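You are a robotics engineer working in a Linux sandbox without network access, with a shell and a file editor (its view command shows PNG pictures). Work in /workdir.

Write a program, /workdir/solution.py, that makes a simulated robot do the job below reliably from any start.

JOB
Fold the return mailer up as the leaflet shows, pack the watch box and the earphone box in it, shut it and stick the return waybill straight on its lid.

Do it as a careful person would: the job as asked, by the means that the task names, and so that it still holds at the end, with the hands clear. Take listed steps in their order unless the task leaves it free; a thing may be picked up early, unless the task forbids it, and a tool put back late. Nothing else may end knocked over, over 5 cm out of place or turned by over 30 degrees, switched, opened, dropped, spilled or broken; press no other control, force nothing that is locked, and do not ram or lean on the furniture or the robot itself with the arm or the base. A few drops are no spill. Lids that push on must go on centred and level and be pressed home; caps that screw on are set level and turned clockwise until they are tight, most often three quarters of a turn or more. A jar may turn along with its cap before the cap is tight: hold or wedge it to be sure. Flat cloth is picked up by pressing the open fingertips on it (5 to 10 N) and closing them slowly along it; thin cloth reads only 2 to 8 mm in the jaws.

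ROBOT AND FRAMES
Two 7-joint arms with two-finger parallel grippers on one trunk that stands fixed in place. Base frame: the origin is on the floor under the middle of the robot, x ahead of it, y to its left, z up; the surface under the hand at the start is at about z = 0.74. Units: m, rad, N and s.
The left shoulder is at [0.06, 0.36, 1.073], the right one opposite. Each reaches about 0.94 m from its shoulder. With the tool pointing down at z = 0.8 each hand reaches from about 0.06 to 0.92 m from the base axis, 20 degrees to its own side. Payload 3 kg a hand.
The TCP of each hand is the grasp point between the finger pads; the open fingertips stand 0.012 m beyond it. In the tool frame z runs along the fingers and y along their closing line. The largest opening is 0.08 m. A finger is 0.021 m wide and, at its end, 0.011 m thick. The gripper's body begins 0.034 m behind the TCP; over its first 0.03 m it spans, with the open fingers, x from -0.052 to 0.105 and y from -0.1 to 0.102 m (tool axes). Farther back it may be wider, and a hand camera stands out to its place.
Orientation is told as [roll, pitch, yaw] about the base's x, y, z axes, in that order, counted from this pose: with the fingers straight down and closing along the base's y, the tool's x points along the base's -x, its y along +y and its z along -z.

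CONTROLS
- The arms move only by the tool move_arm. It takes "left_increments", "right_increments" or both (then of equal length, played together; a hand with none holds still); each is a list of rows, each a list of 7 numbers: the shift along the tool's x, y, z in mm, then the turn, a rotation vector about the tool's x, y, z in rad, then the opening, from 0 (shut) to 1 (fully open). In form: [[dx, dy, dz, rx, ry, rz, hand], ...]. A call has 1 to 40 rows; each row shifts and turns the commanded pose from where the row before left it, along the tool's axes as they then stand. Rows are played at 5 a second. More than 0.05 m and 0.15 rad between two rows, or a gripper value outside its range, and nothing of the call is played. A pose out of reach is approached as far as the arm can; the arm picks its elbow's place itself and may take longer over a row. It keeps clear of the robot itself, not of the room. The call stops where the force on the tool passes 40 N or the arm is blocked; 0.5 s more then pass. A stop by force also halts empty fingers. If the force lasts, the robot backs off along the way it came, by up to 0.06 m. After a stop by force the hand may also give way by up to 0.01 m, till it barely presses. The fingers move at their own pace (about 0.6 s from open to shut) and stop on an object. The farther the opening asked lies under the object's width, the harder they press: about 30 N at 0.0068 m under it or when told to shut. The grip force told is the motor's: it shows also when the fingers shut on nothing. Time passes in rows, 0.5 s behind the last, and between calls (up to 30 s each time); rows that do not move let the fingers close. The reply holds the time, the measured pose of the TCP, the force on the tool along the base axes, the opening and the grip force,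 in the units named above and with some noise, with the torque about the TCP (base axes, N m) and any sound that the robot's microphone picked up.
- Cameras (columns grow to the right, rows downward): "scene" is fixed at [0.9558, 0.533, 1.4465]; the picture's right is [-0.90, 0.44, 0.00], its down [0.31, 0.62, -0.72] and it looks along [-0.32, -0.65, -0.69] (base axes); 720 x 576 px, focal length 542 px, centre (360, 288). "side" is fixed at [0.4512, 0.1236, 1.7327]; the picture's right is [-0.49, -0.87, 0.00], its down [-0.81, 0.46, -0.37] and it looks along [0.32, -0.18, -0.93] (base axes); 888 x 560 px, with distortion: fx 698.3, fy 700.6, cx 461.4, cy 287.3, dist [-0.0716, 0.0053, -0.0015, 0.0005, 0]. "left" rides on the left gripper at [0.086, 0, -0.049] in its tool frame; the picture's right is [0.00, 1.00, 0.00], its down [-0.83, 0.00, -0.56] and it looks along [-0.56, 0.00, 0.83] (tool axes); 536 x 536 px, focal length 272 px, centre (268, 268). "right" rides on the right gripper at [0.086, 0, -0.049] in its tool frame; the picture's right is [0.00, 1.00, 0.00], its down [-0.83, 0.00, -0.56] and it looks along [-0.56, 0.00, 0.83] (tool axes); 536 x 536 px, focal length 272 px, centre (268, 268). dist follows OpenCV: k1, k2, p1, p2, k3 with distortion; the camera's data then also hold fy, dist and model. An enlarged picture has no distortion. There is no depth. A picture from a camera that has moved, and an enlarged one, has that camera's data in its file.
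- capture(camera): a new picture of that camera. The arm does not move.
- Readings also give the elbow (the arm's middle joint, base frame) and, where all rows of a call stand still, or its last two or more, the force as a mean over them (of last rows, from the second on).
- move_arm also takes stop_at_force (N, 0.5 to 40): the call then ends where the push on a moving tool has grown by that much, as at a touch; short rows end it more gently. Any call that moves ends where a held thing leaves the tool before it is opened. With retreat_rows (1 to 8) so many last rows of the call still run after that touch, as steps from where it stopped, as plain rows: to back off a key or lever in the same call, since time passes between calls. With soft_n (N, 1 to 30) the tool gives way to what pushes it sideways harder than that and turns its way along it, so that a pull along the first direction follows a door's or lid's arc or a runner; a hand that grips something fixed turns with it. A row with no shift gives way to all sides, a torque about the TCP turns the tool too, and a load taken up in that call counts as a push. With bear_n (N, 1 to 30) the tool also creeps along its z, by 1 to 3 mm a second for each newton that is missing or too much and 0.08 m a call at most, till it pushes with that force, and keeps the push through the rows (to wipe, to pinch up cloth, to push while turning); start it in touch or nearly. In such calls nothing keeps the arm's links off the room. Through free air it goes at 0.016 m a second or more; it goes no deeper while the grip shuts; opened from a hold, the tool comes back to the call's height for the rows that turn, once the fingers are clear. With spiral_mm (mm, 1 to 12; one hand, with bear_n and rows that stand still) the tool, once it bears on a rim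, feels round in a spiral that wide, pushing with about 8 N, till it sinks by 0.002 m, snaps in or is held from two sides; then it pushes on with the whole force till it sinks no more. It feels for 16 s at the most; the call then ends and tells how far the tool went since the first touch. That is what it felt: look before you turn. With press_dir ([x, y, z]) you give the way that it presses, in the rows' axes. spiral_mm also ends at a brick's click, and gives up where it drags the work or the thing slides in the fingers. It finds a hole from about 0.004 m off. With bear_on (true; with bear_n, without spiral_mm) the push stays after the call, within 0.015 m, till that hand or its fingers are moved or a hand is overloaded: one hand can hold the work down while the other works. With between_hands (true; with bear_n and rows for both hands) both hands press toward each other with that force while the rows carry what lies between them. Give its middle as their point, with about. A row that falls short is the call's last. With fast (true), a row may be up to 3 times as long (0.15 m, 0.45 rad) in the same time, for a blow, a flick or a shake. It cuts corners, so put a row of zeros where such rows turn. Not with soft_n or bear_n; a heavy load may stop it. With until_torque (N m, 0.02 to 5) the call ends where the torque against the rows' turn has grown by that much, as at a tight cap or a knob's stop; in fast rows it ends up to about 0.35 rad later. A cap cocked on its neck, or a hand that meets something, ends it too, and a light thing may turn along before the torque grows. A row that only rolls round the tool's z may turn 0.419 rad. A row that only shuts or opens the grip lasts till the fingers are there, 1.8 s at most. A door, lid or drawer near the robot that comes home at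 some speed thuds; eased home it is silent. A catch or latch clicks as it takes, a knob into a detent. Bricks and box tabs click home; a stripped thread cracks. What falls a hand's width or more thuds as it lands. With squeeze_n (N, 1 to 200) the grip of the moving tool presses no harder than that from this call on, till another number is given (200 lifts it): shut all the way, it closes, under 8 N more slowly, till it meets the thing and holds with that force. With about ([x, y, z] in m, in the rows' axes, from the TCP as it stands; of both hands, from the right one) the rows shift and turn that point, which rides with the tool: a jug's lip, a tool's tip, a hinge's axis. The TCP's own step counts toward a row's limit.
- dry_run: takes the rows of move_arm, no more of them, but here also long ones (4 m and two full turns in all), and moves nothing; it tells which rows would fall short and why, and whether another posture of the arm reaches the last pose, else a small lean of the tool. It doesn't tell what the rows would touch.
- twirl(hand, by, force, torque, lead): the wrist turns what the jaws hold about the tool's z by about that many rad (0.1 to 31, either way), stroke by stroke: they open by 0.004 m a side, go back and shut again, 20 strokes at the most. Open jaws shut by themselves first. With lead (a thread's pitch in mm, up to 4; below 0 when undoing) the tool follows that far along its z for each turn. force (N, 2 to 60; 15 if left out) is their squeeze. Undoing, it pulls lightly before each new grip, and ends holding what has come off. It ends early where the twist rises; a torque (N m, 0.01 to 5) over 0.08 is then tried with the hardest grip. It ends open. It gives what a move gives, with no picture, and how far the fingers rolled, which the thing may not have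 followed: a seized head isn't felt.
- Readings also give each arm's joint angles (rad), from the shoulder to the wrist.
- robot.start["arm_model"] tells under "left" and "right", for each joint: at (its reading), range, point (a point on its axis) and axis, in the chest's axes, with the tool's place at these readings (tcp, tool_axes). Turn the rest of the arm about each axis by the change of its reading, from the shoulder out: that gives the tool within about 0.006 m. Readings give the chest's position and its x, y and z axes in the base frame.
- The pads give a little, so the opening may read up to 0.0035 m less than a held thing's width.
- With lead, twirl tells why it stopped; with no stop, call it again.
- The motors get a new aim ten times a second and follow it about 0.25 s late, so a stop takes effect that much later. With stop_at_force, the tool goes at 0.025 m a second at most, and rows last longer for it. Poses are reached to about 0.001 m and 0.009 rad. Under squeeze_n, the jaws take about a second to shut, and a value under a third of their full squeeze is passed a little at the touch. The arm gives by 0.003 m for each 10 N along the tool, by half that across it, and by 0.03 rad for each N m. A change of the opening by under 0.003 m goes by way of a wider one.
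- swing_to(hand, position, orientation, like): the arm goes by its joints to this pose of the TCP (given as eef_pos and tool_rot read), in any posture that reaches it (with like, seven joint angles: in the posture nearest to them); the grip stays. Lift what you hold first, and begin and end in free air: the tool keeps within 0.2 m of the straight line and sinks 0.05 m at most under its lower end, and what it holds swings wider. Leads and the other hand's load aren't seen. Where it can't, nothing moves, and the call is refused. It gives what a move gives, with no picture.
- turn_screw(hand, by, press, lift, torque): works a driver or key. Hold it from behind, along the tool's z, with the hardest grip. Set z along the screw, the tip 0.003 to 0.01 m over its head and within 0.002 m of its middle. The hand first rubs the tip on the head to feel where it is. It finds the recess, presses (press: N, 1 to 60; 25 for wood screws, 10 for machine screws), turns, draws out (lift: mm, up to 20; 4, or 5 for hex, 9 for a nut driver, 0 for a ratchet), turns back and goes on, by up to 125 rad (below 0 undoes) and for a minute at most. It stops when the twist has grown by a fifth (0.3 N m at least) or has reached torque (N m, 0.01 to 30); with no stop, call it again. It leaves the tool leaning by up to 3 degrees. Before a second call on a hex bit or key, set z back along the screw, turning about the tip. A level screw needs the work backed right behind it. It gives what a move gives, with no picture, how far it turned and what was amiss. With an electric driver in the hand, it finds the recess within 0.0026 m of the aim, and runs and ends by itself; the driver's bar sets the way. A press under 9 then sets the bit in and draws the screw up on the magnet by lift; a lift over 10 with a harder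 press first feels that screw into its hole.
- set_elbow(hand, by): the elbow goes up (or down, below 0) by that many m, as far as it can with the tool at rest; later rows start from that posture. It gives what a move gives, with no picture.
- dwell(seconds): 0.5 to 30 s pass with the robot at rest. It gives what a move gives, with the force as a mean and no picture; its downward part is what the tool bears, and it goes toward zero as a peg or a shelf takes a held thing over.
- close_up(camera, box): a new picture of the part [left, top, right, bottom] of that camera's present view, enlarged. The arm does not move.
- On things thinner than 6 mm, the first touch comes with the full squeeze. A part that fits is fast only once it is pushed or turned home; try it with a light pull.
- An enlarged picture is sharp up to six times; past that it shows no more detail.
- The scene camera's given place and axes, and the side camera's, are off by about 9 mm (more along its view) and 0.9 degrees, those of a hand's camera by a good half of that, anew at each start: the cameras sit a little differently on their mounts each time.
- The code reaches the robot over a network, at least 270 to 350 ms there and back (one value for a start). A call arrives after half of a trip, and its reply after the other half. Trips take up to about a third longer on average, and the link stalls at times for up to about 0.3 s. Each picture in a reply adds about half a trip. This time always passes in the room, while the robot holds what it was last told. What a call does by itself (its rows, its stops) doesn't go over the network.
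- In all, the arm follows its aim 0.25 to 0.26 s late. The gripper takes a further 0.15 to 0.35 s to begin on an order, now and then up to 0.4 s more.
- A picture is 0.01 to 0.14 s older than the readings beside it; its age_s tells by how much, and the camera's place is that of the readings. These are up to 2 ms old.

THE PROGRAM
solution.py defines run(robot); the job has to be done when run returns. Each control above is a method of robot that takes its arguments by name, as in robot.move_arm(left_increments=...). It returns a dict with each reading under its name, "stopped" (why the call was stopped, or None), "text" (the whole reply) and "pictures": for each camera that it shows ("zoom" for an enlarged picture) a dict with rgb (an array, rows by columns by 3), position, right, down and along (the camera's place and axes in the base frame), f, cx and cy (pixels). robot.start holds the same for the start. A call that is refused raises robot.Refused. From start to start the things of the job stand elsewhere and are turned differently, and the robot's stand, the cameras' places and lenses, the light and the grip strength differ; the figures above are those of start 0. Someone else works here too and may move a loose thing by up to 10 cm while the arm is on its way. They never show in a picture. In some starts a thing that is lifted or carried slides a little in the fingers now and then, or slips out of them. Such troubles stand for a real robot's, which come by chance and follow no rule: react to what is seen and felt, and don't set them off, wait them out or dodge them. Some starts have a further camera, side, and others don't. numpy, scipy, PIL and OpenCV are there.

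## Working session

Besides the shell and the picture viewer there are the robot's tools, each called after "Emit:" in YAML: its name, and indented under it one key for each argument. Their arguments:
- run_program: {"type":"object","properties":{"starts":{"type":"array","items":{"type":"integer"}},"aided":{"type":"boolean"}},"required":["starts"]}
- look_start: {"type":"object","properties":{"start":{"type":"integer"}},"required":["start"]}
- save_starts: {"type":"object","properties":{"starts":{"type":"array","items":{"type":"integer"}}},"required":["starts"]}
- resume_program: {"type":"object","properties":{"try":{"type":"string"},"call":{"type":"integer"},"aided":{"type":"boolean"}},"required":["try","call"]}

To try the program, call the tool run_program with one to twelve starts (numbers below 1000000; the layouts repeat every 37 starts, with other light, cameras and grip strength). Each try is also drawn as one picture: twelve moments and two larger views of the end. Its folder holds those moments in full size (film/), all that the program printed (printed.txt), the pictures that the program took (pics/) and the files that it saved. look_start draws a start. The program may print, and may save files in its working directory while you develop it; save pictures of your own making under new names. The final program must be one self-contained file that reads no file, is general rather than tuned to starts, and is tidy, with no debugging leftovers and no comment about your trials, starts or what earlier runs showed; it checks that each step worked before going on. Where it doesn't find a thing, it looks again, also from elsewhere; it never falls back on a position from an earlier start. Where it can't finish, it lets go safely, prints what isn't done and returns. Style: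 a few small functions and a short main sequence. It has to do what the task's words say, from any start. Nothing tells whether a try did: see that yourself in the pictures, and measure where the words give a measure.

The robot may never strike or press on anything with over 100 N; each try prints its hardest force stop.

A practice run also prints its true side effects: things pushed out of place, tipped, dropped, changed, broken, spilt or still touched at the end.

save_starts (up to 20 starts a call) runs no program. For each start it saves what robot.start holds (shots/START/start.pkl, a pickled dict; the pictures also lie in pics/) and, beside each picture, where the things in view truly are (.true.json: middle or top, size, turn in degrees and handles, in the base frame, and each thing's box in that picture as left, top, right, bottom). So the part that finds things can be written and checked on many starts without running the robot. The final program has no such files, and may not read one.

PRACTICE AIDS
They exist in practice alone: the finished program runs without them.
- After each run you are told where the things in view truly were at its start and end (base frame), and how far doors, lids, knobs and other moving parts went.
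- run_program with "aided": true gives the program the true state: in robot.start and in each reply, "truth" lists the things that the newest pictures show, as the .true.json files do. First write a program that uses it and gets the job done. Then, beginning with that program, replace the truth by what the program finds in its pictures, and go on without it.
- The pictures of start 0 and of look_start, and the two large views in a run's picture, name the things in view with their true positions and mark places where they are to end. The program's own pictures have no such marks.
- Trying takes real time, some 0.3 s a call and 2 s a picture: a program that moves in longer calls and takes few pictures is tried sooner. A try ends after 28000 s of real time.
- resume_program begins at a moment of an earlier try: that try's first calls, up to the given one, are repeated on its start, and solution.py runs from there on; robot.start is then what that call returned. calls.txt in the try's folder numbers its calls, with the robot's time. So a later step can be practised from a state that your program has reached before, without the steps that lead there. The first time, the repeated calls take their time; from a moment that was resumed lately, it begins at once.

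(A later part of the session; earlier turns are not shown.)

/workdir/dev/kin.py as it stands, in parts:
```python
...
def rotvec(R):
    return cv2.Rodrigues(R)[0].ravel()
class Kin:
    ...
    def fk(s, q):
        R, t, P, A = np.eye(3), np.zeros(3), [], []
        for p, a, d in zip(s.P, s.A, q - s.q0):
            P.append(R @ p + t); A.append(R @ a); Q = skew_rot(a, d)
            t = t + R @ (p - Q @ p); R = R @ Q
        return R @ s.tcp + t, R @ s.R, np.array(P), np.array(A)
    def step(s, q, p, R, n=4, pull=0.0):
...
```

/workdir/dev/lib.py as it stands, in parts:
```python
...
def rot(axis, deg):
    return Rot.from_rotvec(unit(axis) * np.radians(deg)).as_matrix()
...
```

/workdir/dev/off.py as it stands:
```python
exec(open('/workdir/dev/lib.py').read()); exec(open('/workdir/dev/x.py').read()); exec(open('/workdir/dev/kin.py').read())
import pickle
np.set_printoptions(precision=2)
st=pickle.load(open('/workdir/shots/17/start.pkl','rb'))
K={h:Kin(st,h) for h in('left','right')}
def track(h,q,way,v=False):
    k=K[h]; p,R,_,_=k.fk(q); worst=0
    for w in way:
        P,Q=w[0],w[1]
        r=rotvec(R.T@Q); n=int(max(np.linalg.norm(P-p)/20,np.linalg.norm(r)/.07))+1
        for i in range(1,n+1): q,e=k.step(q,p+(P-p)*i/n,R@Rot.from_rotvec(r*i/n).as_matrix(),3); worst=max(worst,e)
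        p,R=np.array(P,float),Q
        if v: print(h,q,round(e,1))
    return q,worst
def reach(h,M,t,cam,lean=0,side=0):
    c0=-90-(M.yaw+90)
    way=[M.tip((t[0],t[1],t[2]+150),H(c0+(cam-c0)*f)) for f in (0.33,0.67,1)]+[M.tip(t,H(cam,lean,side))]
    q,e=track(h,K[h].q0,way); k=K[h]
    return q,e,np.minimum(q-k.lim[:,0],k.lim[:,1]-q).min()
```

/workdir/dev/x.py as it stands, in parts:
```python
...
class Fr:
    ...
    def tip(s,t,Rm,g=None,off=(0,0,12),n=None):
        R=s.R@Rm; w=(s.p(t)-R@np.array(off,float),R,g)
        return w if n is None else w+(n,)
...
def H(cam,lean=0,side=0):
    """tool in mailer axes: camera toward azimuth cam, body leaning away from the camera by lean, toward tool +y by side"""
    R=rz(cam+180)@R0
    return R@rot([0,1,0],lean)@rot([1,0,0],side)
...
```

View /tmp/m.png

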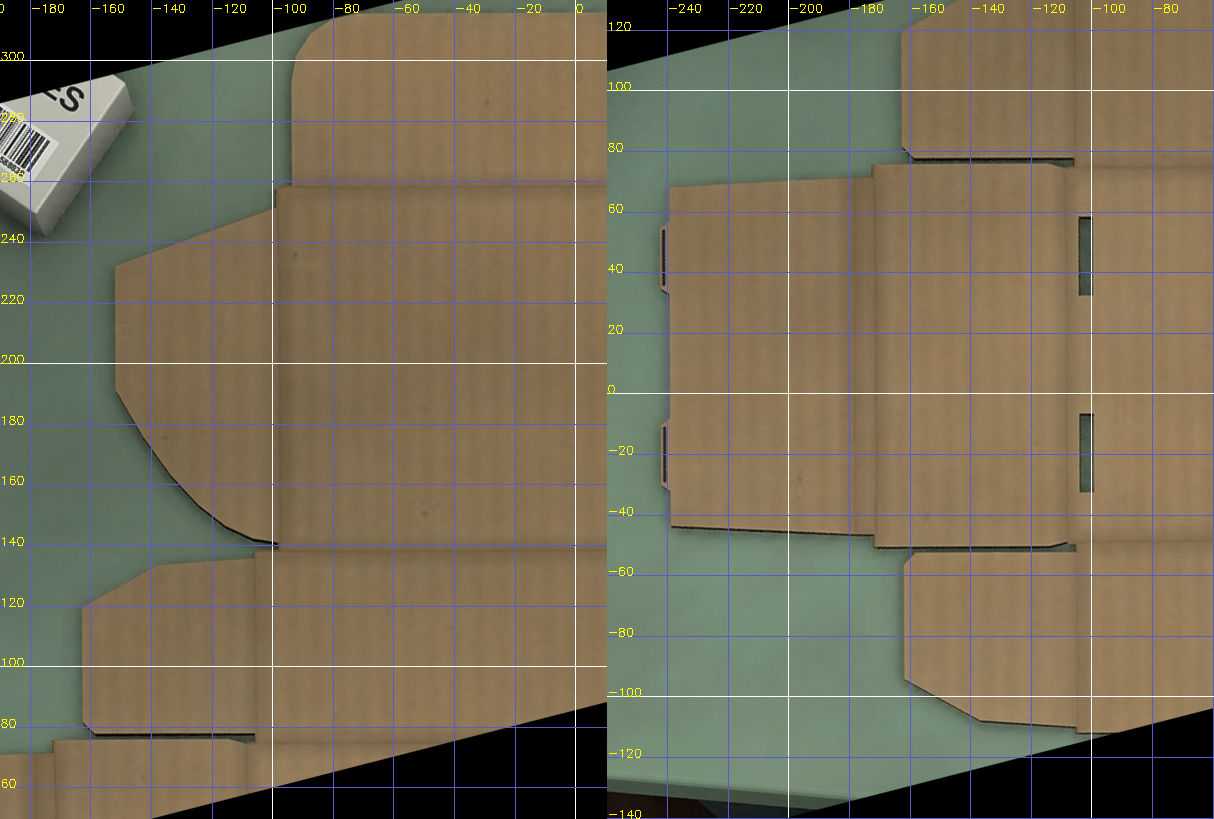

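```bash
cd /workdir; cat > dev/lay.py <<'E'
import pickle,json,glob,numpy as np,cv2,sys
sys.path.insert(0,'/workdir/dev'); from topview import top
def truth(s):
    T={}
    for f in glob.glob(f'/workdir/shots/{s}/pics/*.true.json'):
        d=json.load(open(f))
        for t in d['things']: T[t['name'].replace('return mailer ','')]=t
    return T
if __name__=='__main__':
  for s in range(37):
    st=pickle.load(open(f'shots/{s}/start.pkl','rb')); T=truth(s)
    G=0
    for c in ('side','scene'):
        if c not in st['pictures']: continue
        im=top(st['pictures'][c],z=0.74,res=0.004,xr=(0.1,1.3),yr=(-0.7,0.7)).astype(float)+1
        g=(im[...,1]>1.12*im[...,0])&(im[...,1]>1.03*im[...,2])&(im[...,1]>35)
        G=G|cv2.morphologyEx(g.astype('u1'),cv2.MORPH_OPEN,np.ones((3,3)))
    xs=1.3-0.004*np.where(G.sum(1)>25)[0]; ys=0.7-0.004*np.where(G.sum(0)>25)[0]
    f=lambda n:(f"({T[n]['centre'][0]*1000:.0f},{T[n]['centre'][1]*1000:.0f},{T[n]['yaw']:.0f})" if n in T else '-').ljust(16)
    print(str(s).ljust(2),f'E={xs.min()*1000:.0f} far={xs.max()*1000:.0f} L={ys.max()*1000:.0f}',f('return mailer'),f('label feeder'),f('watch box'),f('earphone box'),'side' in st['pictures'])
E
python3 dev/lay.py
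```

```text
0  E=460 far=1176 L=340 (680,-90,127)    (776,-402,-79)   (600,166,156)    (859,243,-158)   True
1  E=356 far=1096 L=484 (477,107,-94)    (541,-292,-57)   (553,363,151)    (801,320,-166)   True
2  E=264 far=984 L=392 (473,23,-97)     -                (385,329,9)      (608,309,-155)   True
3  E=388 far=1084 L=440 (565,59,-114)    (658,-273,-113)  (533,363,18)     (752,315,99)     True
4  E=384 far=1092 L=436 (499,21,-70)     (508,-279,-89)   (459,367,-58)    (705,338,96)     True
5  E=272 far=992 L=364 (462,-39,-56)    -                (392,245,0)      (608,276,-66)    True
6  E=356 far=1056 L=240 (508,-125,-117)  (540,-481,-108)  (621,160,-16)    (773,1,39)       True
7  E=320 far=1024 L=228 (508,-102,-126)  (459,-497,-123)  (426,156,-12)    (737,133,-135)   True
8  E=380 far=1088 L=288 (493,-69,-84)    (526,-439,-123)  (542,225,176)    (746,151,-129)   True
9  E=424 far=1136 L=256 (570,-94,-114)   (699,-445,-53)   (533,163,2)      (805,52,159)     True
10 E=380 far=1096 L=348 (539,-48,-109)   -                (529,264,16)     (706,189,-89)    True
11 E=284 far=992 L=284 (449,-95,-87)    (512,-404,-69)   (397,199,-148)   (679,141,-178)   True
12 E=328 far=1056 L=392 (497,3,-125)     (536,-328,-82)   (404,278,76)     (697,276,123)    True
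13 E=336 far=1040 L=352 (466,-21,-108)   (471,-385,-58)   (486,256,-174)   (708,173,-6)     True
14 E=328 far=1028 L=248 (467,-160,-78)   (631,-406,-108)  (510,178,9)      (661,112,-177)   True
15 E=288 far=1032 L=400 (480,16,-106)    (638,-306,-107)  (405,319,-52)    (705,181,102)    True
16 E=368 far=1072 L=384 (551,-19,-69)    (515,-334,-97)   (432,280,-87)    (663,326,-19)    True
17 E=304 far=1052 L=340 (496,-49,-85)    (547,-357,-88)   (570,255,-16)    (752,164,-120)   True
18 E=396 far=1104 L=340 (496,-78,-78)    (712,-354,-96)   (576,244,-14)    (766,207,-161)   True
19 E=424 far=1116 L=340 (583,-59,-79)    (653,-391,-126)  (546,245,-171)   (714,194,11)     True
20 E=304 far=1040 L=440 (484,57,-98)     (439,-283,-75)   (465,345,0)      (648,263,-157)   True
21 E=432 far=1128 L=444 (557,44,-90)     (741,-237,-80)   (499,354,91)     (827,243,-148)   True
22 E=888 far=1044 L=428 (570,57,-88)     -                (580,360,-90)    (729,338,105)    True
23 E=324 far=1020 L=288 (517,-110,-79)   (674,-434,-69)   (453,195,3)      (598,172,109)    True
24 E=432 far=1160 L=440 (577,38,-70)     (609,-297,-71)   (590,356,2)      (733,341,-106)   True
25 E=308 far=1040 L=340 (468,-38,-116)   -                (502,283,-7)     (681,139,-157)   True
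26 E=384 far=1104 L=224 (500,-155,-108)  -                (720,77,139)     (466,127,113)    True
27 E=308 far=1044 L=348 (437,-61,-91)    (467,-401,-56)   (523,268,73)     (721,178,-1)     True
28 E=328 far=1036 L=412 (474,11,-96)     (566,-351,-92)   (450,300,34)     (764,292,-32)    True
29 E=432 far=1144 L=296 (532,-60,-93)    -                (548,223,19)     (749,187,8)      True
30 E=296 far=1040 L=292 (452,-113,-69)   (628,-407,-66)   (490,206,11)     (669,168,-124)   True
31 E=384 far=1120 L=268 (525,-177,-60)   (570,-499,-99)   (497,168,172)    (758,137,50)     True
32 E=276 far=988 L=288 (431,-61,-110)   (533,-425,-74)   (681,118,169)    (645,223,8)      True
33 E=328 far=1032 L=392 (506,8,-109)     (611,-291,-75)   (530,298,-14)    (684,279,142)    True
34 E=280 far=988 L=320 (414,-26,-120)   (434,-366,-100)  (412,250,174)    (700,208,-99)    True
35 E=444 far=1004 L=216 (608,-71,-123)   -                (520,157,90)     (750,181,14)     True
36 E=328 far=1020 L=300 (475,-79,-95)    (516,-444,-104)  (448,201,17)     (770,131,-93)    True
```

```bash
cd /workdir; cat > dev/geo.py <<'E'
exec(open('/workdir/dev/off.py').read())
def mirror(P): return [(-x,y) for x,y in P][::-1]
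def sym(P): return P+mirror(P)
PAN={'base':(None,None,None,sym([(103.3,-61.5),(103.3,61.5)])),
 'front':('base',(0,-61.5),(-1,0),sym([(100,-124.4),(100,-61.5)])),
 'back':('base',(0,61.5),(1,0),sym([(100,61.5),(100,124.4)])),
 'lid':('back',(0,124.4),(1,0),sym([(92,124.4),(92,244.5)])),
 'tuck':('lid',(0,244.5),(1,0),sym([(87.5,244.5),(87.5,280),(81,295),(66,302)]))}
ear=[(100,64.5),(153,64.5),(157,68.5),(157,106.5),(132,120),(100,122.5)]
for n,par,x,P in (('bear','back',100,ear),('fear','front',100,[(x,-y) for x,y in ear][::-1]),
   ('wing','lid',92,[(92,127),(100,128),(110,133),(118,139),(128,151),(137,164),(146,177.5),(146,218.5),(92,238)]),
   ('outer','base',103.3,[(103.3,-63.5),(166.3,-63.5),(166.3,63.5),(103.3,63.5)]),
   ('top','outer',166.3,[(166.3,-59.3),(173.1,-59.3),(173.1,59.3),(166.3,59.3)]),
   ('inner','top',173.1,[(173.1,-59.3),(234,-56.3),(234,56.3),(173.1,59.3)])):
    for s,k in ((1,'R'),(-1,'L')):
        PAN[k+n]=(par if par in PAN else k+par,(s*x,0),(0,-s),P if s>0 else mirror(P))
def panels(A):
    T={}
    for n,(par,piv,ax,P) in PAN.items():
        if par is None: T[n]=(np.eye(3),np.array([0,0,1.5+A.get('z',0)])); continue
        R,t=T[par]; Q=rot([*ax,0],A.get(n,A.get(n[1:],0))); p=np.array([*piv,0])
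        T[n]=(R@Q,t+R@(p-Q@p))
    return T
def box(x,y,z,d=5):
    g=[np.linspace(a,b,int(abs(b-a)/d)+2) for a,b in (x,y,z)]
    P=np.array(np.meshgrid(*g,indexing='ij')).reshape(3,-1).T
    m=np.zeros(len(P),bool)
    for i in range(3): m|=(P[:,i]==g[i][0])|(P[:,i]==g[i][-1])
    return P[m]
def hand_parts(g):
    o={}; w=40*g
    for s,k in ((1,'f+'),(-1,'f-')):
        o[k]=np.array([(x,s*(w+t),z) for z in np.linspace(12,-34,17) for x in (-10,-5,0,5,10) for t in (0,11+max(0,-z+2)*15/36)])
    o['body']=np.vstack([box((-19,19),(-100,100),(-34,-100)),box((-31,31),(-100,100),(-62,-95))])
    o['block']=box((-52,-28),(-20,20),(-40,-85)); o['cam']=np.vstack([box((76,108),(-20,20),(-40,-76)),box((30,80),(-8,8),(-68,-92))])
    o['wrist']=np.array([(50*np.cos(a),50*np.sin(a),z) for a in np.arange(0,6.28,.15) for z in range(-290,-105,8)])
    return o
def pdist(P,T,n):
    R,t=T[n]; L=(P-t)@R; V=np.array(PAN[n][3],float); E=np.roll(V,-1,0)-V
    D=L[:,None,:2]-V; u=np.clip((D*E).sum(2)/(E*E).sum(1),0,1)
    d=np.linalg.norm(D-u[...,None]*E,axis=2).min(1); ins=((E[:,0]*D[...,1]-E[:,1]*D[...,0])>=0).all(1)
    return np.hypot(np.where(ins,0,d),np.maximum(abs(L[:,2])-1.5,0))
M0=Fr([0,0],0); M0.o[2]=0
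def placed(w): return {k:w[0]+P@w[1].T for k,P in hand_parts(w[2]).items()}
def clear(w,A,lim=8,feeder=None):
    T=panels(A); out=[]
    for k,P in placed(w).items():
        for n in PAN:
            d=pdist(P,T,n).min()
            if d<(lim if k[0]!='f' else 3): out.append(f'{k}/{n}:{d:.0f}')
        if P[:,2].min()<lim and k[0]!='f' or P[:,2].min()<1: out.append(f'{k}/table:{P[:,2].min():.0f}')
    P=np.vstack(list(placed(w).values())); low=P[P[:,2]<80]
    return ' '.join(out)+(f' |x|low={abs(low[:,0]).max():.0f}' if len(low) else '')
def hgap(a,b):
    from scipy.spatial import cKDTree
    return cKDTree(np.vstack(list(placed(a).values()))).query(np.vstack(list(placed(b).values())))[0].min()
def draw(frames,sc=0.9):
    rows=[]
    for view in (((1,0,0),(0,0,1)),((1,0,0),(0,1,0)),((0,1,0),(0,0,1))):
        ims=[]; U=np.array(view,float)
        for ws,A in frames:
            im=np.full((300,460,3),255,'u1'); c=np.array([230,280 if view[1][2] else 170]); f=lambda P:(c+sc*(P@U.T)*[1,-1]).astype(int)
            for w in ws:
                for k,P in placed(w).items():
                    col={'cam':(0,0,0),'block':(200,0,0),'body':(170,170,170),'wrist':(215,215,215)}.get(k,(0,150,0))
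                    cv2.polylines(im,[cv2.convexHull(f(P))],True,col,1)
            for n,(R,t) in panels(A).items():
                cv2.polylines(im,[f(np.array([[*p,0] for p in PAN[n][3]])@R.T+t)],True,(0,90,200),1)
            ims.append(im)
        rows.append(np.hstack(ims))
    cv2.imwrite('/tmp/m.png',np.vstack(rows))
def postures(h,ways,tries=40,seed=0):
    """best starting postures for a list of paths (one per working place)"""
    k=K[h]; rng=np.random.default_rng(seed); out=[]
    for i in range(tries):
        q=k.q0+rng.normal(size=7)*[.5,.4,.5,.3,1.2,.4,1.5]; q=np.clip(q,k.lim[:,0]+.2,k.lim[:,1]-.2)
        q,e=k.step(q,ways[0][0][0],ways[0][0][1],40)
        if e>1: continue
        res=[]
        for way in ways:
            q1,e=k.step(q,way[0][0],way[0][1],15); res.append(margin(h,q1,way) if e<1 else (-9,0,0))
        out.append((min(r[0] for r in res),np.round(q,2).tolist(),[round(r[0],2) for r in res],[r[1] for r in res],round(max(r[2] for r in res),2)))
    return sorted(out,reverse=True)
def margin(h,q,way):
    k=K[h]; p,R,_,_=k.fk(q); m=9; j=0; fast=0
    for w in way:
        P,Q=w[0],w[1]; r=rotvec(R.T@Q); n=int(max(np.linalg.norm(P-p)/25,np.linalg.norm(r)/.1))+1
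        for i in range(1,n+1):
            q1,e=k.step(q,p+(P-p)*i/n,R@Rot.from_rotvec(r*i/n).as_matrix(),3); fast=max(fast,abs(q1-q).max()); q=q1
            d=np.minimum(q-k.lim[:,0],k.lim[:,1]-q); v=d.min()-(e/20 if e>2 else 0)
            if v<m: m,j=v,int(d.argmin())+1
        p,R=np.array(P,float),Q
    return float(m),j,float(fast)
E
python3 - <<'E'
exec(open('/workdir/dev/geo.py').read())
print(K['right'].lim.T, K['left'].lim.T, K['right'].q0, K['left'].q0)
A={'front':90,'back':88,'Rfear':60}
def ear(phi,yaw,g,lean=45,z=36,r=44):
    c,s=np.cos(np.radians(phi)),np.sin(np.radians(phi))
    t=np.array([100+r*c+2*s,62.5-r*s+2*c,z])
    return M0.tip(t,H(-180-yaw,lean),g,(10,40*g,12))
fr=[]
for phi,yaw,g in ((0,0,1),(30,0,.8),(60,5,.55),(90,12,.35),(110,18,.25)):
    w=ear(phi,yaw,g); a={**A,'Rbear':phi}; print(phi,w[0],clear(w,a)); fr.append(([w],a))
draw(fr[::2])
E
```

```text
[[-2.86 -1.73 -2.86  0.1  -2.86 -0.58 -3.65]
 [ 2.86  1.73  2.86  3.04  2.86  3.12  2.08]] [[-2.86 -1.73 -2.86  0.1  -2.86 -0.58 -3.65]
 [ 2.86  1.73  2.86  3.04  2.86  3.12  2.08]] [ 0.16 -0.17  0.09  2.28  0.02  1.03  0.24] [ 0.2   0.23  0.1   2.03 -0.03  0.88  0.31]
0 [159.56  24.5   37.41] f+/Rbear:0 |x|low=270
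30 [154.66  10.23  37.41] f+/Rbear:0 |x|low=265
60 [137.31   2.12  37.41] f+/Rbear:0 f-/Rfear:0 |x|low=247
90 [114.31   1.57  37.41] f+/Rbear:0 f-/Rfear:0 |x|low=224
110 [98.54  6.15 37.41] f+/Rbear:0 f-/Rfear:0 body/front:0 body/Rfear:0 body/Rwing:3 |x|low=211
```

View /tmp/m.png

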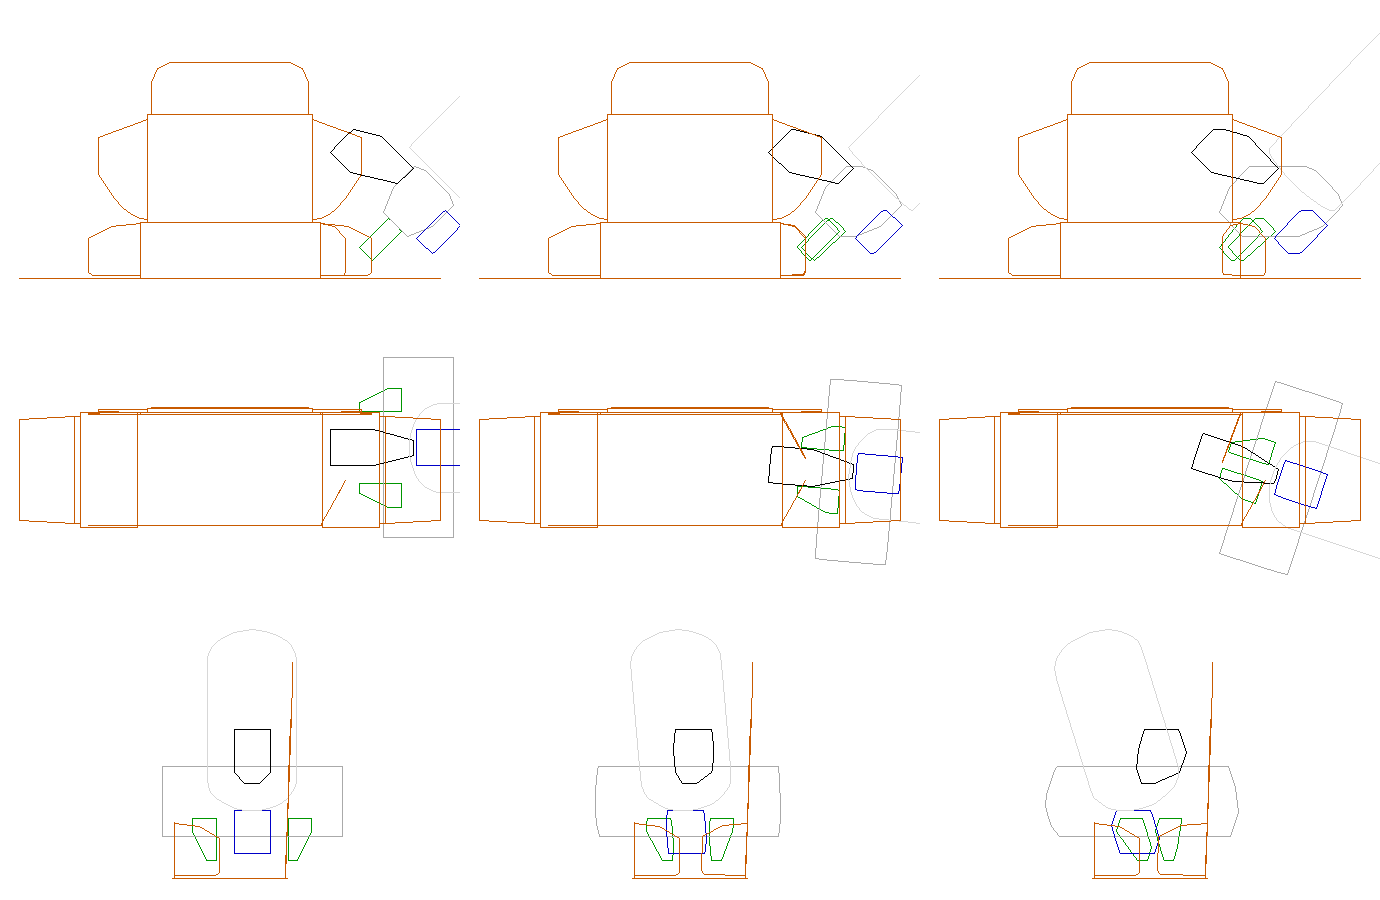

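```bash
cd /workdir; mkdir -p src; cat > src/a_base.py <<'E'
import cv2
import numpy as np
from scipy.spatial.transform import Rotation

# Lengths are in mm and angles in degrees unless a name says otherwise.
TABLE = 740.0
LEFT, RIGHT = -1, 1
NAME = {LEFT: 'left', RIGHT: 'right'}
DOWN = np.diag([-1.0, 1.0, -1.0])
X, Y, Z = np.eye(3)


class Trouble(Exception):
    """A step did not work out."""


def cos(angle):
    return np.cos(np.radians(angle))


def sin(angle):
    return np.sin(np.radians(angle))


def turn(axis, angle):
    return cv2.Rodrigues(np.asarray(axis, float) * np.radians(angle))[0]


def rotvec(matrix):
    return Rotation.from_matrix(matrix).as_rotvec()


def hand(azimuth, lean=0, tilt=0):
    """Tool axes: camera toward the azimuth, wrist leaning away from it and tilted along the jaws."""
    return turn(Z, azimuth + 180) @ DOWN @ turn(Y, lean) @ turn(X, tilt)


class Frame:
    """A place on the table. With side LEFT, poses written for the right hand come out mirrored."""

    def __init__(self, x, y, yaw, side=RIGHT):
        self.x, self.y, self.yaw, self.side = x, y, yaw, side
        self.origin, self.axes = np.array([x, y, TABLE]), turn(Z, yaw)

    def on(self, side):
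        return Frame(self.x, self.y, self.yaw, side)

    def point(self, local):
        return self.origin + (np.asarray(local, float) * [self.side, 1, 1]) @ self.axes.T

    def local(self, point):
        return (np.asarray(point, float) - self.origin) @ self.axes * [self.side, 1, 1]

    def pose(self, local, axes, gap=0, spot=(0, 0, 12), rows=None):
        """The waypoint that puts a spot of the tool at a local point, with the jaws a gap apart."""
        tcp = np.asarray(local, float) - axes @ spot
        axes = np.diag([self.side, 1, 1]) @ axes @ np.diag([1, self.side, 1])
        return self.point(tcp), self.axes @ axes, gap, rows


def raised(waypoint, by, rows=None):
    return waypoint[0] + by * Z, waypoint[1], waypoint[2], rows


def stay(rows, gap=None):
    return None, None, gap, rows

E
cat > src/b_robot.py <<'E'

class Arm:
    """Kinematics of one arm, with balls that cover its links."""

    def __init__(self, start, side):
        model, chest = start['arm_model'][NAME[side]], np.array(start['chest axes'])
        origin = np.array(start['chest position']) * 1000
        self.side, self.zero, self.limits = side, np.array(model['at']), np.array(model['range'])
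        self.points = np.array(model['point']) @ chest * 1000 + origin
        self.axes = np.array(model['axis']) @ chest
        self.axes /= np.linalg.norm(self.axes, axis=1, keepdims=True)
        self.tcp = np.array(model['tcp']) @ chest * 1000 + origin
        self.tool = Rotation.from_matrix((np.array(model['tool_axes']) @ chest).T).as_matrix()

    def forward(self, joints):
        spin, shift, points, axes = np.eye(3), np.zeros(3), [], []
        for point, axis, change in zip(self.points, self.axes, joints - self.zero):
            points.append(spin @ point + shift)
            axes.append(spin @ axis)
            step = cv2.Rodrigues(axis * change)[0]
            shift, spin = shift + spin @ (point - step @ point), spin @ step
        return spin @ self.tcp + shift, spin @ self.tool, np.array(points), np.array(axes)

    def solve(self, joints, position, axes, rounds=4):
        """The nearest joint angles for a pose, and by how much they miss it."""
        for _ in range(rounds + 1):
            tcp, tool, points, hinges = self.forward(joints)
            error = np.r_[(position - tcp) / 1000, 0.3 * cv2.Rodrigues(axes @ tool.T)[0].ravel()]
            if np.linalg.norm(error) < 3e-4:
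                break
            jacobian = np.vstack([np.cross(hinges, (tcp - points) / 1000).T, 0.3 * hinges.T])
            change = jacobian.T @ np.linalg.solve(jacobian @ jacobian.T + 1e-4 * np.eye(6), error)
            joints = np.clip(joints + change * min(1, 0.3 / abs(change).max()), *self.limits.T)
        return joints, 1000 * np.linalg.norm(error)

    def room(self, joints):
        return np.minimum(joints - self.limits[:, 0], self.limits[:, 1] - joints).min()

    def balls(self, joints, gap):
        tcp, tool, points, hinges = self.forward(joints)
        local = [(0, y, -55, 22) for y in range(-80, 81, 20)] + [(0, y, -78, 28) for y in range(-75, 76, 25)]
        local += [(0, 0, -z, 47) for z in (125, 160, 200, 245)]
        local += [(-38, 0, -52, 18), (-38, 0, -75, 18), (92, 0, -57, 20), (70, 0, -72, 9), (50, 0, -86, 9)]
        for way in (-1, 1):
            local += [(0, way * (gap / 2 + y), z, r) for y, z, r in ((5, 4, 8), (13, -14, 9), (17, -27, 11))]
            local.append((0, way * 62, -125, 32))
        local = np.array(local, float)
        wrist, bulge = points[5], hinges[5] * self.side
        forearm = hinges[4] * np.sign(hinges[4] @ (wrist - points[3]))
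        links = [(wrist - forearm * back + bulge * out, r) for back, out, r in (
            (0, -5, 54), (0, 55, 54), (15, 78, 47), (55, 94, 40), (95, 94, 38), (135, 82, 36),
            (175, 55, 45), (215, 15, 60), (260, 0, 60))]
        links += [((wrist + tcp - 207 * tool[:, 2]) / 2, 48), (points[3], 75), (points[2], 65)]
        return np.vstack([np.c_[tcp + local[:, :3] @ tool.T, local[:, 3]], [np.r_[c, r] for c, r in links]])


def clearance(a, b):
    return (np.linalg.norm(a[:, None, :3] - b[None, :, :3], axis=2) - a[:, None, 3] - b[None, :, 3]).min()


class Bot:
    """Moves the hands through waypoints (position, axes, gap, rows) given in the base frame."""

    def __init__(self, robot):
        self.robot, self.last = robot, robot.start
        self.arm = {side: Arm(robot.start, side) for side in NAME}
        self.aim = {side: self.pose(side) for side in NAME}
        self.gap = {side: min(80, self.width(side)) for side in NAME}

    def read(self, side, key):
        return np.array(self.last[f'{NAME[side]}_{key}'])

    def pose(self, side):
        return self.read(side, 'eef_pos') * 1000, Rotation.from_euler('xyz', self.read(side, 'tool_rot')).as_matrix() @ DOWN

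    def width(self, side):
        return float(self.read(side, 'grip_width')) * 1000

    def force(self, side):
        mean = f'{NAME[side]}_mean force' in self.last
        return self.read(side, 'mean force' if mean else 'contact_force')

    def samples(self, side, waypoints, step=45, spin=0.14):
        """One (position, axes, gap) for each row."""
        (position, axes), gap, out = self.aim[side], self.gap[side], []
        for to, to_axes, to_gap, rows in waypoints:
            shift = np.zeros(3) if to is None else to - position
            twist = np.zeros(3) if to_axes is None else rotvec(axes.T @ to_axes)
            widen = 0 if to_gap is None else to_gap - gap
            rows = max(rows or 1, int(np.ceil(max(np.linalg.norm(shift) / (48 if rows else step), np.linalg.norm(twist) / spin))))
            for part in np.arange(1, rows + 1) / rows:
                out.append((position + shift * part, axes @ cv2.Rodrigues(twist * part)[0], gap + widen * (part if to is not None else 1)))
            position, axes, gap = out[-1]
        return out

    def rehearse(self, plan):
        """The largest miss, the least room to a joint limit and the least clearance between the arms."""
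        joints = {side: self.read(side, 'joint angles') for side in NAME}
        balls = {side: self.arm[side].balls(joints[side], self.gap[side]) for side in NAME}
        miss, room, clear = 0, 9, 999
        for row in range(max(map(len, plan.values()))):
            for side, samples in plan.items():
                if row < len(samples):
                    joints[side], error = self.arm[side].solve(joints[side], *samples[row][:2])
                    balls[side] = self.arm[side].balls(joints[side], samples[row][2])
                    miss, room = max(miss, error), min(room, self.arm[side].room(joints[side]))
            clear = min(clear, clearance(balls[LEFT], balls[RIGHT]))
        return miss, room, clear

    def move(self, paths, step=45, spin=0.14, **options):
        plan = {side: self.samples(side, path, step, spin) for side, path in paths.items()}
        miss, room, clear = self.rehearse(plan)
        if miss > 8 or clear < -5:
            raise Trouble('the arms cannot make this move')
        length = max(map(len, plan.values()))
        for first in range(0, length, 40):
            rows = {}
            for side, samples in plan.items():
                rows[NAME[side] + '_increments'] = []
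                for row in range(first, min(first + 40, length)):
                    (position, axes), (to, to_axes, gap) = self.aim[side], samples[min(row, len(samples) - 1)]
                    change = np.r_[(to - position) @ axes, rotvec(axes.T @ to_axes), np.clip(gap / 80, 0, 1)]
                    rows[NAME[side] + '_increments'].append(change.round(7).tolist())
                    self.aim[side], self.gap[side] = (to, to_axes), gap
            self.last = self.robot.move_arm(**rows, **options)
            if self.last['stopped']:
                self.aim = {side: self.pose(side) for side in NAME}
                raise Trouble(self.last['stopped'])
        for side in plan:
            if np.linalg.norm(self.pose(side)[0] - self.aim[side][0]) > 14 + 0.35 * np.linalg.norm(self.force(side)):
                self.aim[side] = self.pose(side)
                raise Trouble('an arm fell short')

    def route(self, side, waypoint, height):
        """Waypoints up to a height, across and down to just that pose, turning the way that suits the wrist."""
        (position, axes), (to, to_axes, gap, _) = self.aim[side], waypoint
        start, end = (np.r_[p[:2], max(p[2], TABLE + height)] for p in (position, to))
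        headings = [np.degrees(np.arctan2(m[1, 0] + m[0, 1], m[0, 0] - m[1, 1])) for m in (axes, to_axes)]
        leans = [rotvec(hand(heading).T @ m) for heading, m in zip(headings, (axes, to_axes))]
        shortest, ways = (headings[1] - headings[0] + 180) % 360 - 180, []
        for by in [shortest] + [shortest - 360 * np.sign(shortest)] * int(abs(shortest) > 20):
            rows = int(np.ceil(max(np.linalg.norm(end - start) / 45, np.hypot(np.radians(by), np.linalg.norm(leans[1] - leans[0])) / 0.125, 1)))
            across = [(start + (end - start) * part, hand(headings[0] + by * part) @ cv2.Rodrigues(leans[0] + (leans[1] - leans[0]) * part)[0], gap, None)
                      for part in np.arange(1, rows + 1) / rows]
            way = [(start, axes, None, None)] + across + [waypoint]
            miss, room, _ = self.rehearse({side: self.samples(side, way)})
            ways.append((miss > 5, room < 0.05, abs(by), way))
            if not any(ways[-1][:2]):
                break
        return min(ways, key=lambda way: way[:3])[3]

    def go(self, goals, height=170):
        self.move({side: self.route(side, waypoint, height) for side, waypoint in goals.items()})

    def wait(self, seconds):
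        self.last = self.robot.dwell(seconds=seconds)

E
cat > src/c_fold.py <<'E'

def parked(side):
    return np.array([430, -side * 340, TABLE + 300.0]), DOWN, 80, None


def on_wall(frame, angle, x, reach=52, gap=0, tool_angle=None, rows=None, lift=0, lean=0):
    """The pose whose jaws lie about the front wall when that stands at an angle."""
    point = [x, -61.5 - reach * cos(angle), 1.5 + reach * sin(angle) + lift]
    return frame.pose(point, turn(X, 90 - (tool_angle or angle)) @ hand(0, -lean), gap, (0, 0, 0), rows)


def press_down(bot, side, frame, x, y, axes, depth=6):
    """Hold the card on the table with both fingertips."""
    spot = (10 * np.sign(-axes[2, 0]), 0, 12)
    at = lambda z, rows=None: frame.pose((x, y, z), axes, 80, spot, rows)
    return at(30), [at(10, 3), at(3 - depth, 10), stay(2)]


def slide_blank(bot, frame, goal):
    """Push the flat blank along with a finger in the corner behind each side flap."""
    def at(place, y, z, rows=None):
        return {side: [place.on(side).pose((170, y, z), hand(-170), 0, rows=rows)] for side in NAME}
    bot.go({side: path[0] for side, path in at(frame, 84, 12).items()}, 120)
    bot.move(at(frame, 80, 0.9, 8))
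    bot.move(at(frame, 73, 0.9, 3))
    bot.move(at(goal, 72, 0.9), step=7, spin=0.03)
    bot.move({side: at(goal, 80, 4, 2)[side] + at(goal, 80, 100)[side] for side in NAME})


def raise_front_wall(bot, frame):
    """The front wall juts out over the table's edge: lift it with a finger while the other hand holds the base."""
    def under(angle, rows=None):
        edge = np.array([50, -61.5 - 63 * cos(angle) - 1.5 * sin(angle), 1.5 + 63 * sin(angle) - 1.5 * cos(angle)])
        slope = max(angle, 60)
        return frame.pose(edge + 18 * np.array([0, cos(slope), -sin(slope)]), hand(90, 30), 0, (10, 0, 12), rows)
    above, press = press_down(bot, LEFT, frame, -25, 15, hand(-90, 30))
    outside = frame.pose((50, -140, 30), hand(90, 30), 0, (10, 0, 12))
    bot.go({LEFT: above, RIGHT: raised(outside, 60)}, 100)
    bot.move({LEFT: press, RIGHT: [outside, raised(outside, -52, 4), under(-6, 4)]})
    bot.move({RIGHT: [under(angle) for angle in range(0, 96, 5)] + [stay(2)] + [under(angle) for angle in range(85, 30, -10)]})
    bot.move({LEFT: [raised(above, 60)], RIGHT: [frame.pose((50, -135, 35), hand(90, 30), 0, (10, 0, 12)), raised(outside, 70)]})


def take_front_wall(bot, side, frame, angle, x=40, lean=0, height=150):
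    """Pinch the front wall where it stands."""
    frame, steep = frame.on(side), max(angle, 62)
    at = lambda a, reach, gap, rows=None: on_wall(frame, a, x, reach, gap, steep, rows, lean=lean)
    bot.go({side: raised(at(angle, 52, 60), 45)}, height)
    bot.move({side: [at(angle, 52, 60, 5), at(angle, 52, 30, 2), at(steep, 52, 0, 4), stay(3)]})
    if not 1.2 < bot.width(side) < 5:
        raise Trouble('the front wall is not in the jaws')


def let_go(bot, side, up=60):
    position, axes = bot.aim[side]
    bot.move({side: [stay(3, 70), (position + up * Z, axes, 70, None)]})


def under_tuck(frame, angle, lean=65, out=0, rows=None):
    """A fingertip from the side, against the outside of the tuck flap when the back stands at an angle."""
    point = (70 + out, 61.5 + 203 * cos(angle) + 16 * sin(angle), 1.5 + 203 * sin(angle) - 16 * cos(angle))
    return frame.pose(point, hand(180, lean), 0, rows=rows)


def raise_back_wall(bot, frame, goal):
    """Carry the blank to its place, slip a finger under its far end and fold the back wall up."""
    take_front_wall(bot, RIGHT, frame, 47)
    bot.move({RIGHT: [on_wall(frame, 90, 40, lift=2), on_wall(goal, 90, 40, lift=2)], LEFT: bot.route(LEFT, parked(LEFT), 150)}, step=25)
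    bot.move({RIGHT: [on_wall(goal, angle, 40) for angle in range(90, 126, 7)] + [stay(15)]})
    left = goal.on(LEFT)
    bot.move({RIGHT: [on_wall(goal, 90, 40), on_wall(goal, 55, 40, lift=95, rows=10)],
              LEFT: bot.route(LEFT, under_tuck(left, 16, out=60), 120)})
    NOTE(bot, 'lifted')
    bot.move({LEFT: [under_tuck(left, 16, rows=5)]})
    bot.move({RIGHT: [on_wall(goal, 58, 40, rows=10)]})
    let_go(bot, RIGHT)
    NOTE(bot, 'rests on finger')
    above, press = press_down(bot, RIGHT, goal, 25, -26, hand(-90, -10))
    bot.go({RIGHT: above}, 110)
    bot.move({RIGHT: press})
    NOTE(bot, 'held')
    bot.move({LEFT: [under_tuck(left, angle) for angle in range(20, 93, 6)] + [stay(2)]})
    NOTE(bot, 'up')
    bot.move({LEFT: [under_tuck(left, angle) for angle in range(80, 35, -10)] + [under_tuck(left, 36, out=100)], RIGHT: [stay(8), raised(above, 130)]})
    NOTE(bot, 'back')


def overbend_back_wall(bot, frame):
    """Card keeps a good half of a bend, so the back is bent far over to make it stand upright."""
    above, press = press_down(bot, LEFT, frame.on(LEFT), 190, 0, hand(0, -15))
    bot.go({LEFT: above, RIGHT: under_tuck(frame, 34, out=100)}, 170)
    bot.move({LEFT: press, RIGHT: [under_tuck(frame, 34, rows=6)]})
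    bot.move({RIGHT: [under_tuck(frame, angle) for angle in range(40, 155, 6)] + [stay(2)]})
    NOTE(bot, 'over')
    bot.wait(8)
    bot.move({RIGHT: [under_tuck(frame, angle) for angle in range(144, 75, -10)] + [under_tuck(frame, 76, out=120)]})
    bot.move({LEFT: [raised(above, 130)]})
    NOTE(bot, 'back')

E
cat > src/z_dev.py <<'E'
np.set_printoptions(precision=1, suppress=True, linewidth=200)
TRUTH = {}
def watch(bot):
    for t in bot.last.get('truth') or []:
        t['t'] = bot.last.get('time'); TRUTH[t['name'].replace('return mailer ', '')] = t
def true_frame(bot):
    watch(bot); t = TRUTH['return mailer']; return Frame(t['centre'][0] * 1000, t['centre'][1] * 1000, t['yaw'])
def NOTE(bot, tag=''):
    if 'truth' not in bot.last: return
    watch(bot); now = bot.last.get('time'); t = TRUTH['return mailer']
    a = ' '.join(f"{n.replace('left ','L').replace('right ','R').replace(' wall','').replace('lid w','w').replace(' ','')}={u['now']:.0f}" for n, u in sorted(TRUTH.items()) if 'now' in u and u['t'] == now and abs(u['now']) > 1.5)
    print(f"{now:.0f}s {tag} | {a} | M", np.array(t['centre']) * 1000 - [0, 0, 741], t['yaw'], t['tilt'], '' if t['t'] == now else '(old)', '| FL', bot.force(LEFT), 'FR', bot.force(RIGHT), bot.last.get('sound', '') or '')
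def run(robot):
    bot = Bot(robot)
    try: main(bot)
    except Trouble as e:
        import traceback
        print('TROUBLE', e, [f'{f.name}:{f.lineno}' for f in traceback.extract_tb(e.__traceback__)][1:]); NOTE(bot)
E
cat > src/m.py <<'E'
def main(bot):
    M = true_frame(bot); edge = Frame(345 + 92, -30, -90); W = Frame(480, -30, -90)
    slide_blank(bot, M, edge); NOTE(bot, 'slid')
    raise_front_wall(bot, edge); NOTE(bot, 'front')
    raise_back_wall(bot, edge, W)
    overbend_back_wall(bot, W)
E
cat > mk <<'E'
#!/bin/bash
cd /workdir; cat src/[a-y]_*.py src/z_dev.py src/m.py > solution.py; python3 -c "import solution"
E
chmod +x mk; ./mk
cat > dev/fake.py <<'E'
import sys,pickle,json,numpy as np,cv2,traceback
sys.path.insert(0,'/workdir'); import solution as S
from scipy.spatial.transform import Rotation as Rot
class Fake:
    class Refused(Exception): pass
    def __init__(s,start=17,verbose=True):
        st=pickle.load(open(f'/workdir/shots/{start}/start.pkl','rb')); st.pop('truth',None); s.start=st; s.v=verbose
        s.arm={h:S.Arm(st,h) for h in S.NAME}; s.q={h:np.array(st[S.NAME[h]+'_joint angles']) for h in S.NAME}
        s.c={h:s.arm[h].forward(s.q[h])[:2] for h in S.NAME}; s.g={h:80 for h in S.NAME}; s.t=0; s.log=[]; s.worst=(9,999); s.start=dict(st,**s.reply())
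    def reply(s):
        r={'stopped':None,'time':s.t,'pictures':s.start['pictures']}
        for h,n in S.NAME.items():
            p,R=s.c[h]; r.update({n+'_eef_pos':p/1000,n+'_tool_rot':Rot.from_matrix(R@S.DOWN.T).as_euler('xyz'),n+'_joint angles':s.q[h],n+'_grip_width':max(s.g[h],2.5)/1000,n+'_contact_force':np.zeros(3)})
        return r
    def move_arm(s,**k):
        rows={h:k[n+'_increments'] for h,n in S.NAME.items() if n+'_increments' in k}; room=(9,); cl=999; fast=0
        for i in range(len(next(iter(rows.values())))):
            for h,rr in rows.items():
                r=np.array(rr[i]); assert np.linalg.norm(r[:3])<=50 and np.linalg.norm(r[3:6])<=.15,r
                p,R=s.c[h]; s.c[h]=(p+R@r[:3],R@cv2.Rodrigues(r[3:6])[0]); s.g[h]=r[6]*80
                q,e=s.arm[h].solve(s.q[h],*s.c[h]); fast=max(fast,abs(q-s.q[h]).max()); s.q[h]=q; L=s.arm[h].limits; d=np.minimum(q-L[:,0],L[:,1]-q); room=min(room,(round(float(d.min()),2),S.NAME[h][0]+str(d.argmin()+1)))
            cl=min(cl,S.clearance(*[s.arm[h].balls(s.q[h],s.g[h]) for h in S.NAME])); s.t+=.2; s.log.append(({h:(*s.c[h],s.g[h]/80) for h in S.NAME},where()))
        s.t+=.85; s.worst=(min(s.worst[0],room[0]),min(s.worst[1],cl))
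        if s.v and (room[0]<.15 or cl<15 or fast>.35 or s.v>1): print(f'{s.t:.0f}s',where(),'room',room,'clear',round(cl),'fast',round(fast,2),np.round(s.q[-1],1).tolist(),np.round(s.q[1],1).tolist())
        return s.reply()
    def dwell(s,seconds): s.t+=seconds+.3; return s.reply()
    def swing_to(s,hand,position,orientation,like):
        h=1 if hand=='right' else -1; s.c[h]=(np.array(position)*1000,Rot.from_euler('xyz',orientation).as_matrix()@S.DOWN); s.q[h],e=s.arm[h].solve(np.array(like),*s.c[h],30); s.t+=2.5; return s.reply()
def where(e=None):
    F=traceback.extract_stack() if e is None else traceback.extract_tb(e.__traceback__)
    return '>'.join(f'{f.name}:{f.lineno}' for f in F if 'solution' in f.filename and f.name not in('move','go','main','run'))
def trial(fn,verbose=True,start=17):
    R=Fake(start,verbose); b=S.Bot(R)
    try: fn(b); ok='ok'
    except S.Trouble as e: ok=f'TROUBLE {e} {where(e)}'
    print(ok,f'{R.t:.0f}s',np.round(R.worst,2).tolist()); return R
E
cat > /tmp/t.py <<'E'
import sys; sys.path.insert(0,'/workdir/dev')
from fake import *
def seq(M,E,W):
    def f(bot):
        edge=S.Frame(E+92,W.y,-90)
        S.slide_blank(bot,M,edge); S.raise_front_wall(bot,edge); S.raise_back_wall(bot,edge,W); S.overbend_back_wall(bot,W)
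    return f
trial(seq(S.Frame(496,-49,-85),345,S.Frame(480,-30,-90)),2)
E
python3 /tmp/t.py
```

```text
4s slide_blank:247 room (0.18, 'l7') clear 119 fast 0.13 [0.5, 0.6, -0.0, 2.2, 0.0, 0.4, 1.9] [0.2, 0.6, 0.0, 2.2, -0.1, 0.4, 1.6]
7s slide_blank:248 room (0.19, 'l7') clear 119 fast 0.0 [0.5, 0.6, -0.0, 2.2, 0.0, 0.4, 1.9] [0.2, 0.6, 0.0, 2.2, -0.1, 0.4, 1.6]
8s slide_blank:249 room (0.18, 'l7') clear 119 fast 0.01 [0.5, 0.6, -0.0, 2.2, 0.0, 0.4, 1.9] [0.2, 0.6, 0.0, 2.2, -0.1, 0.4, 1.6]
11s slide_blank:250 room (0.19, 'l7') clear 119 fast 0.02 [0.5, 0.5, -0.0, 2.3, 0.0, 0.3, 1.8] [0.3, 0.5, 0.0, 2.4, -0.0, 0.2, 1.8]
13s slide_blank:251 room (0.24, 'l7') clear 119 fast 0.09 [0.5, 0.3, -0.0, 2.4, 0.0, 0.5, 1.8] [0.3, 0.2, 0.0, 2.5, -0.0, 0.5, 1.7]
TROUBLE the arms cannot make this move raise_front_wall:262 13s [0.18, 118.8]
```

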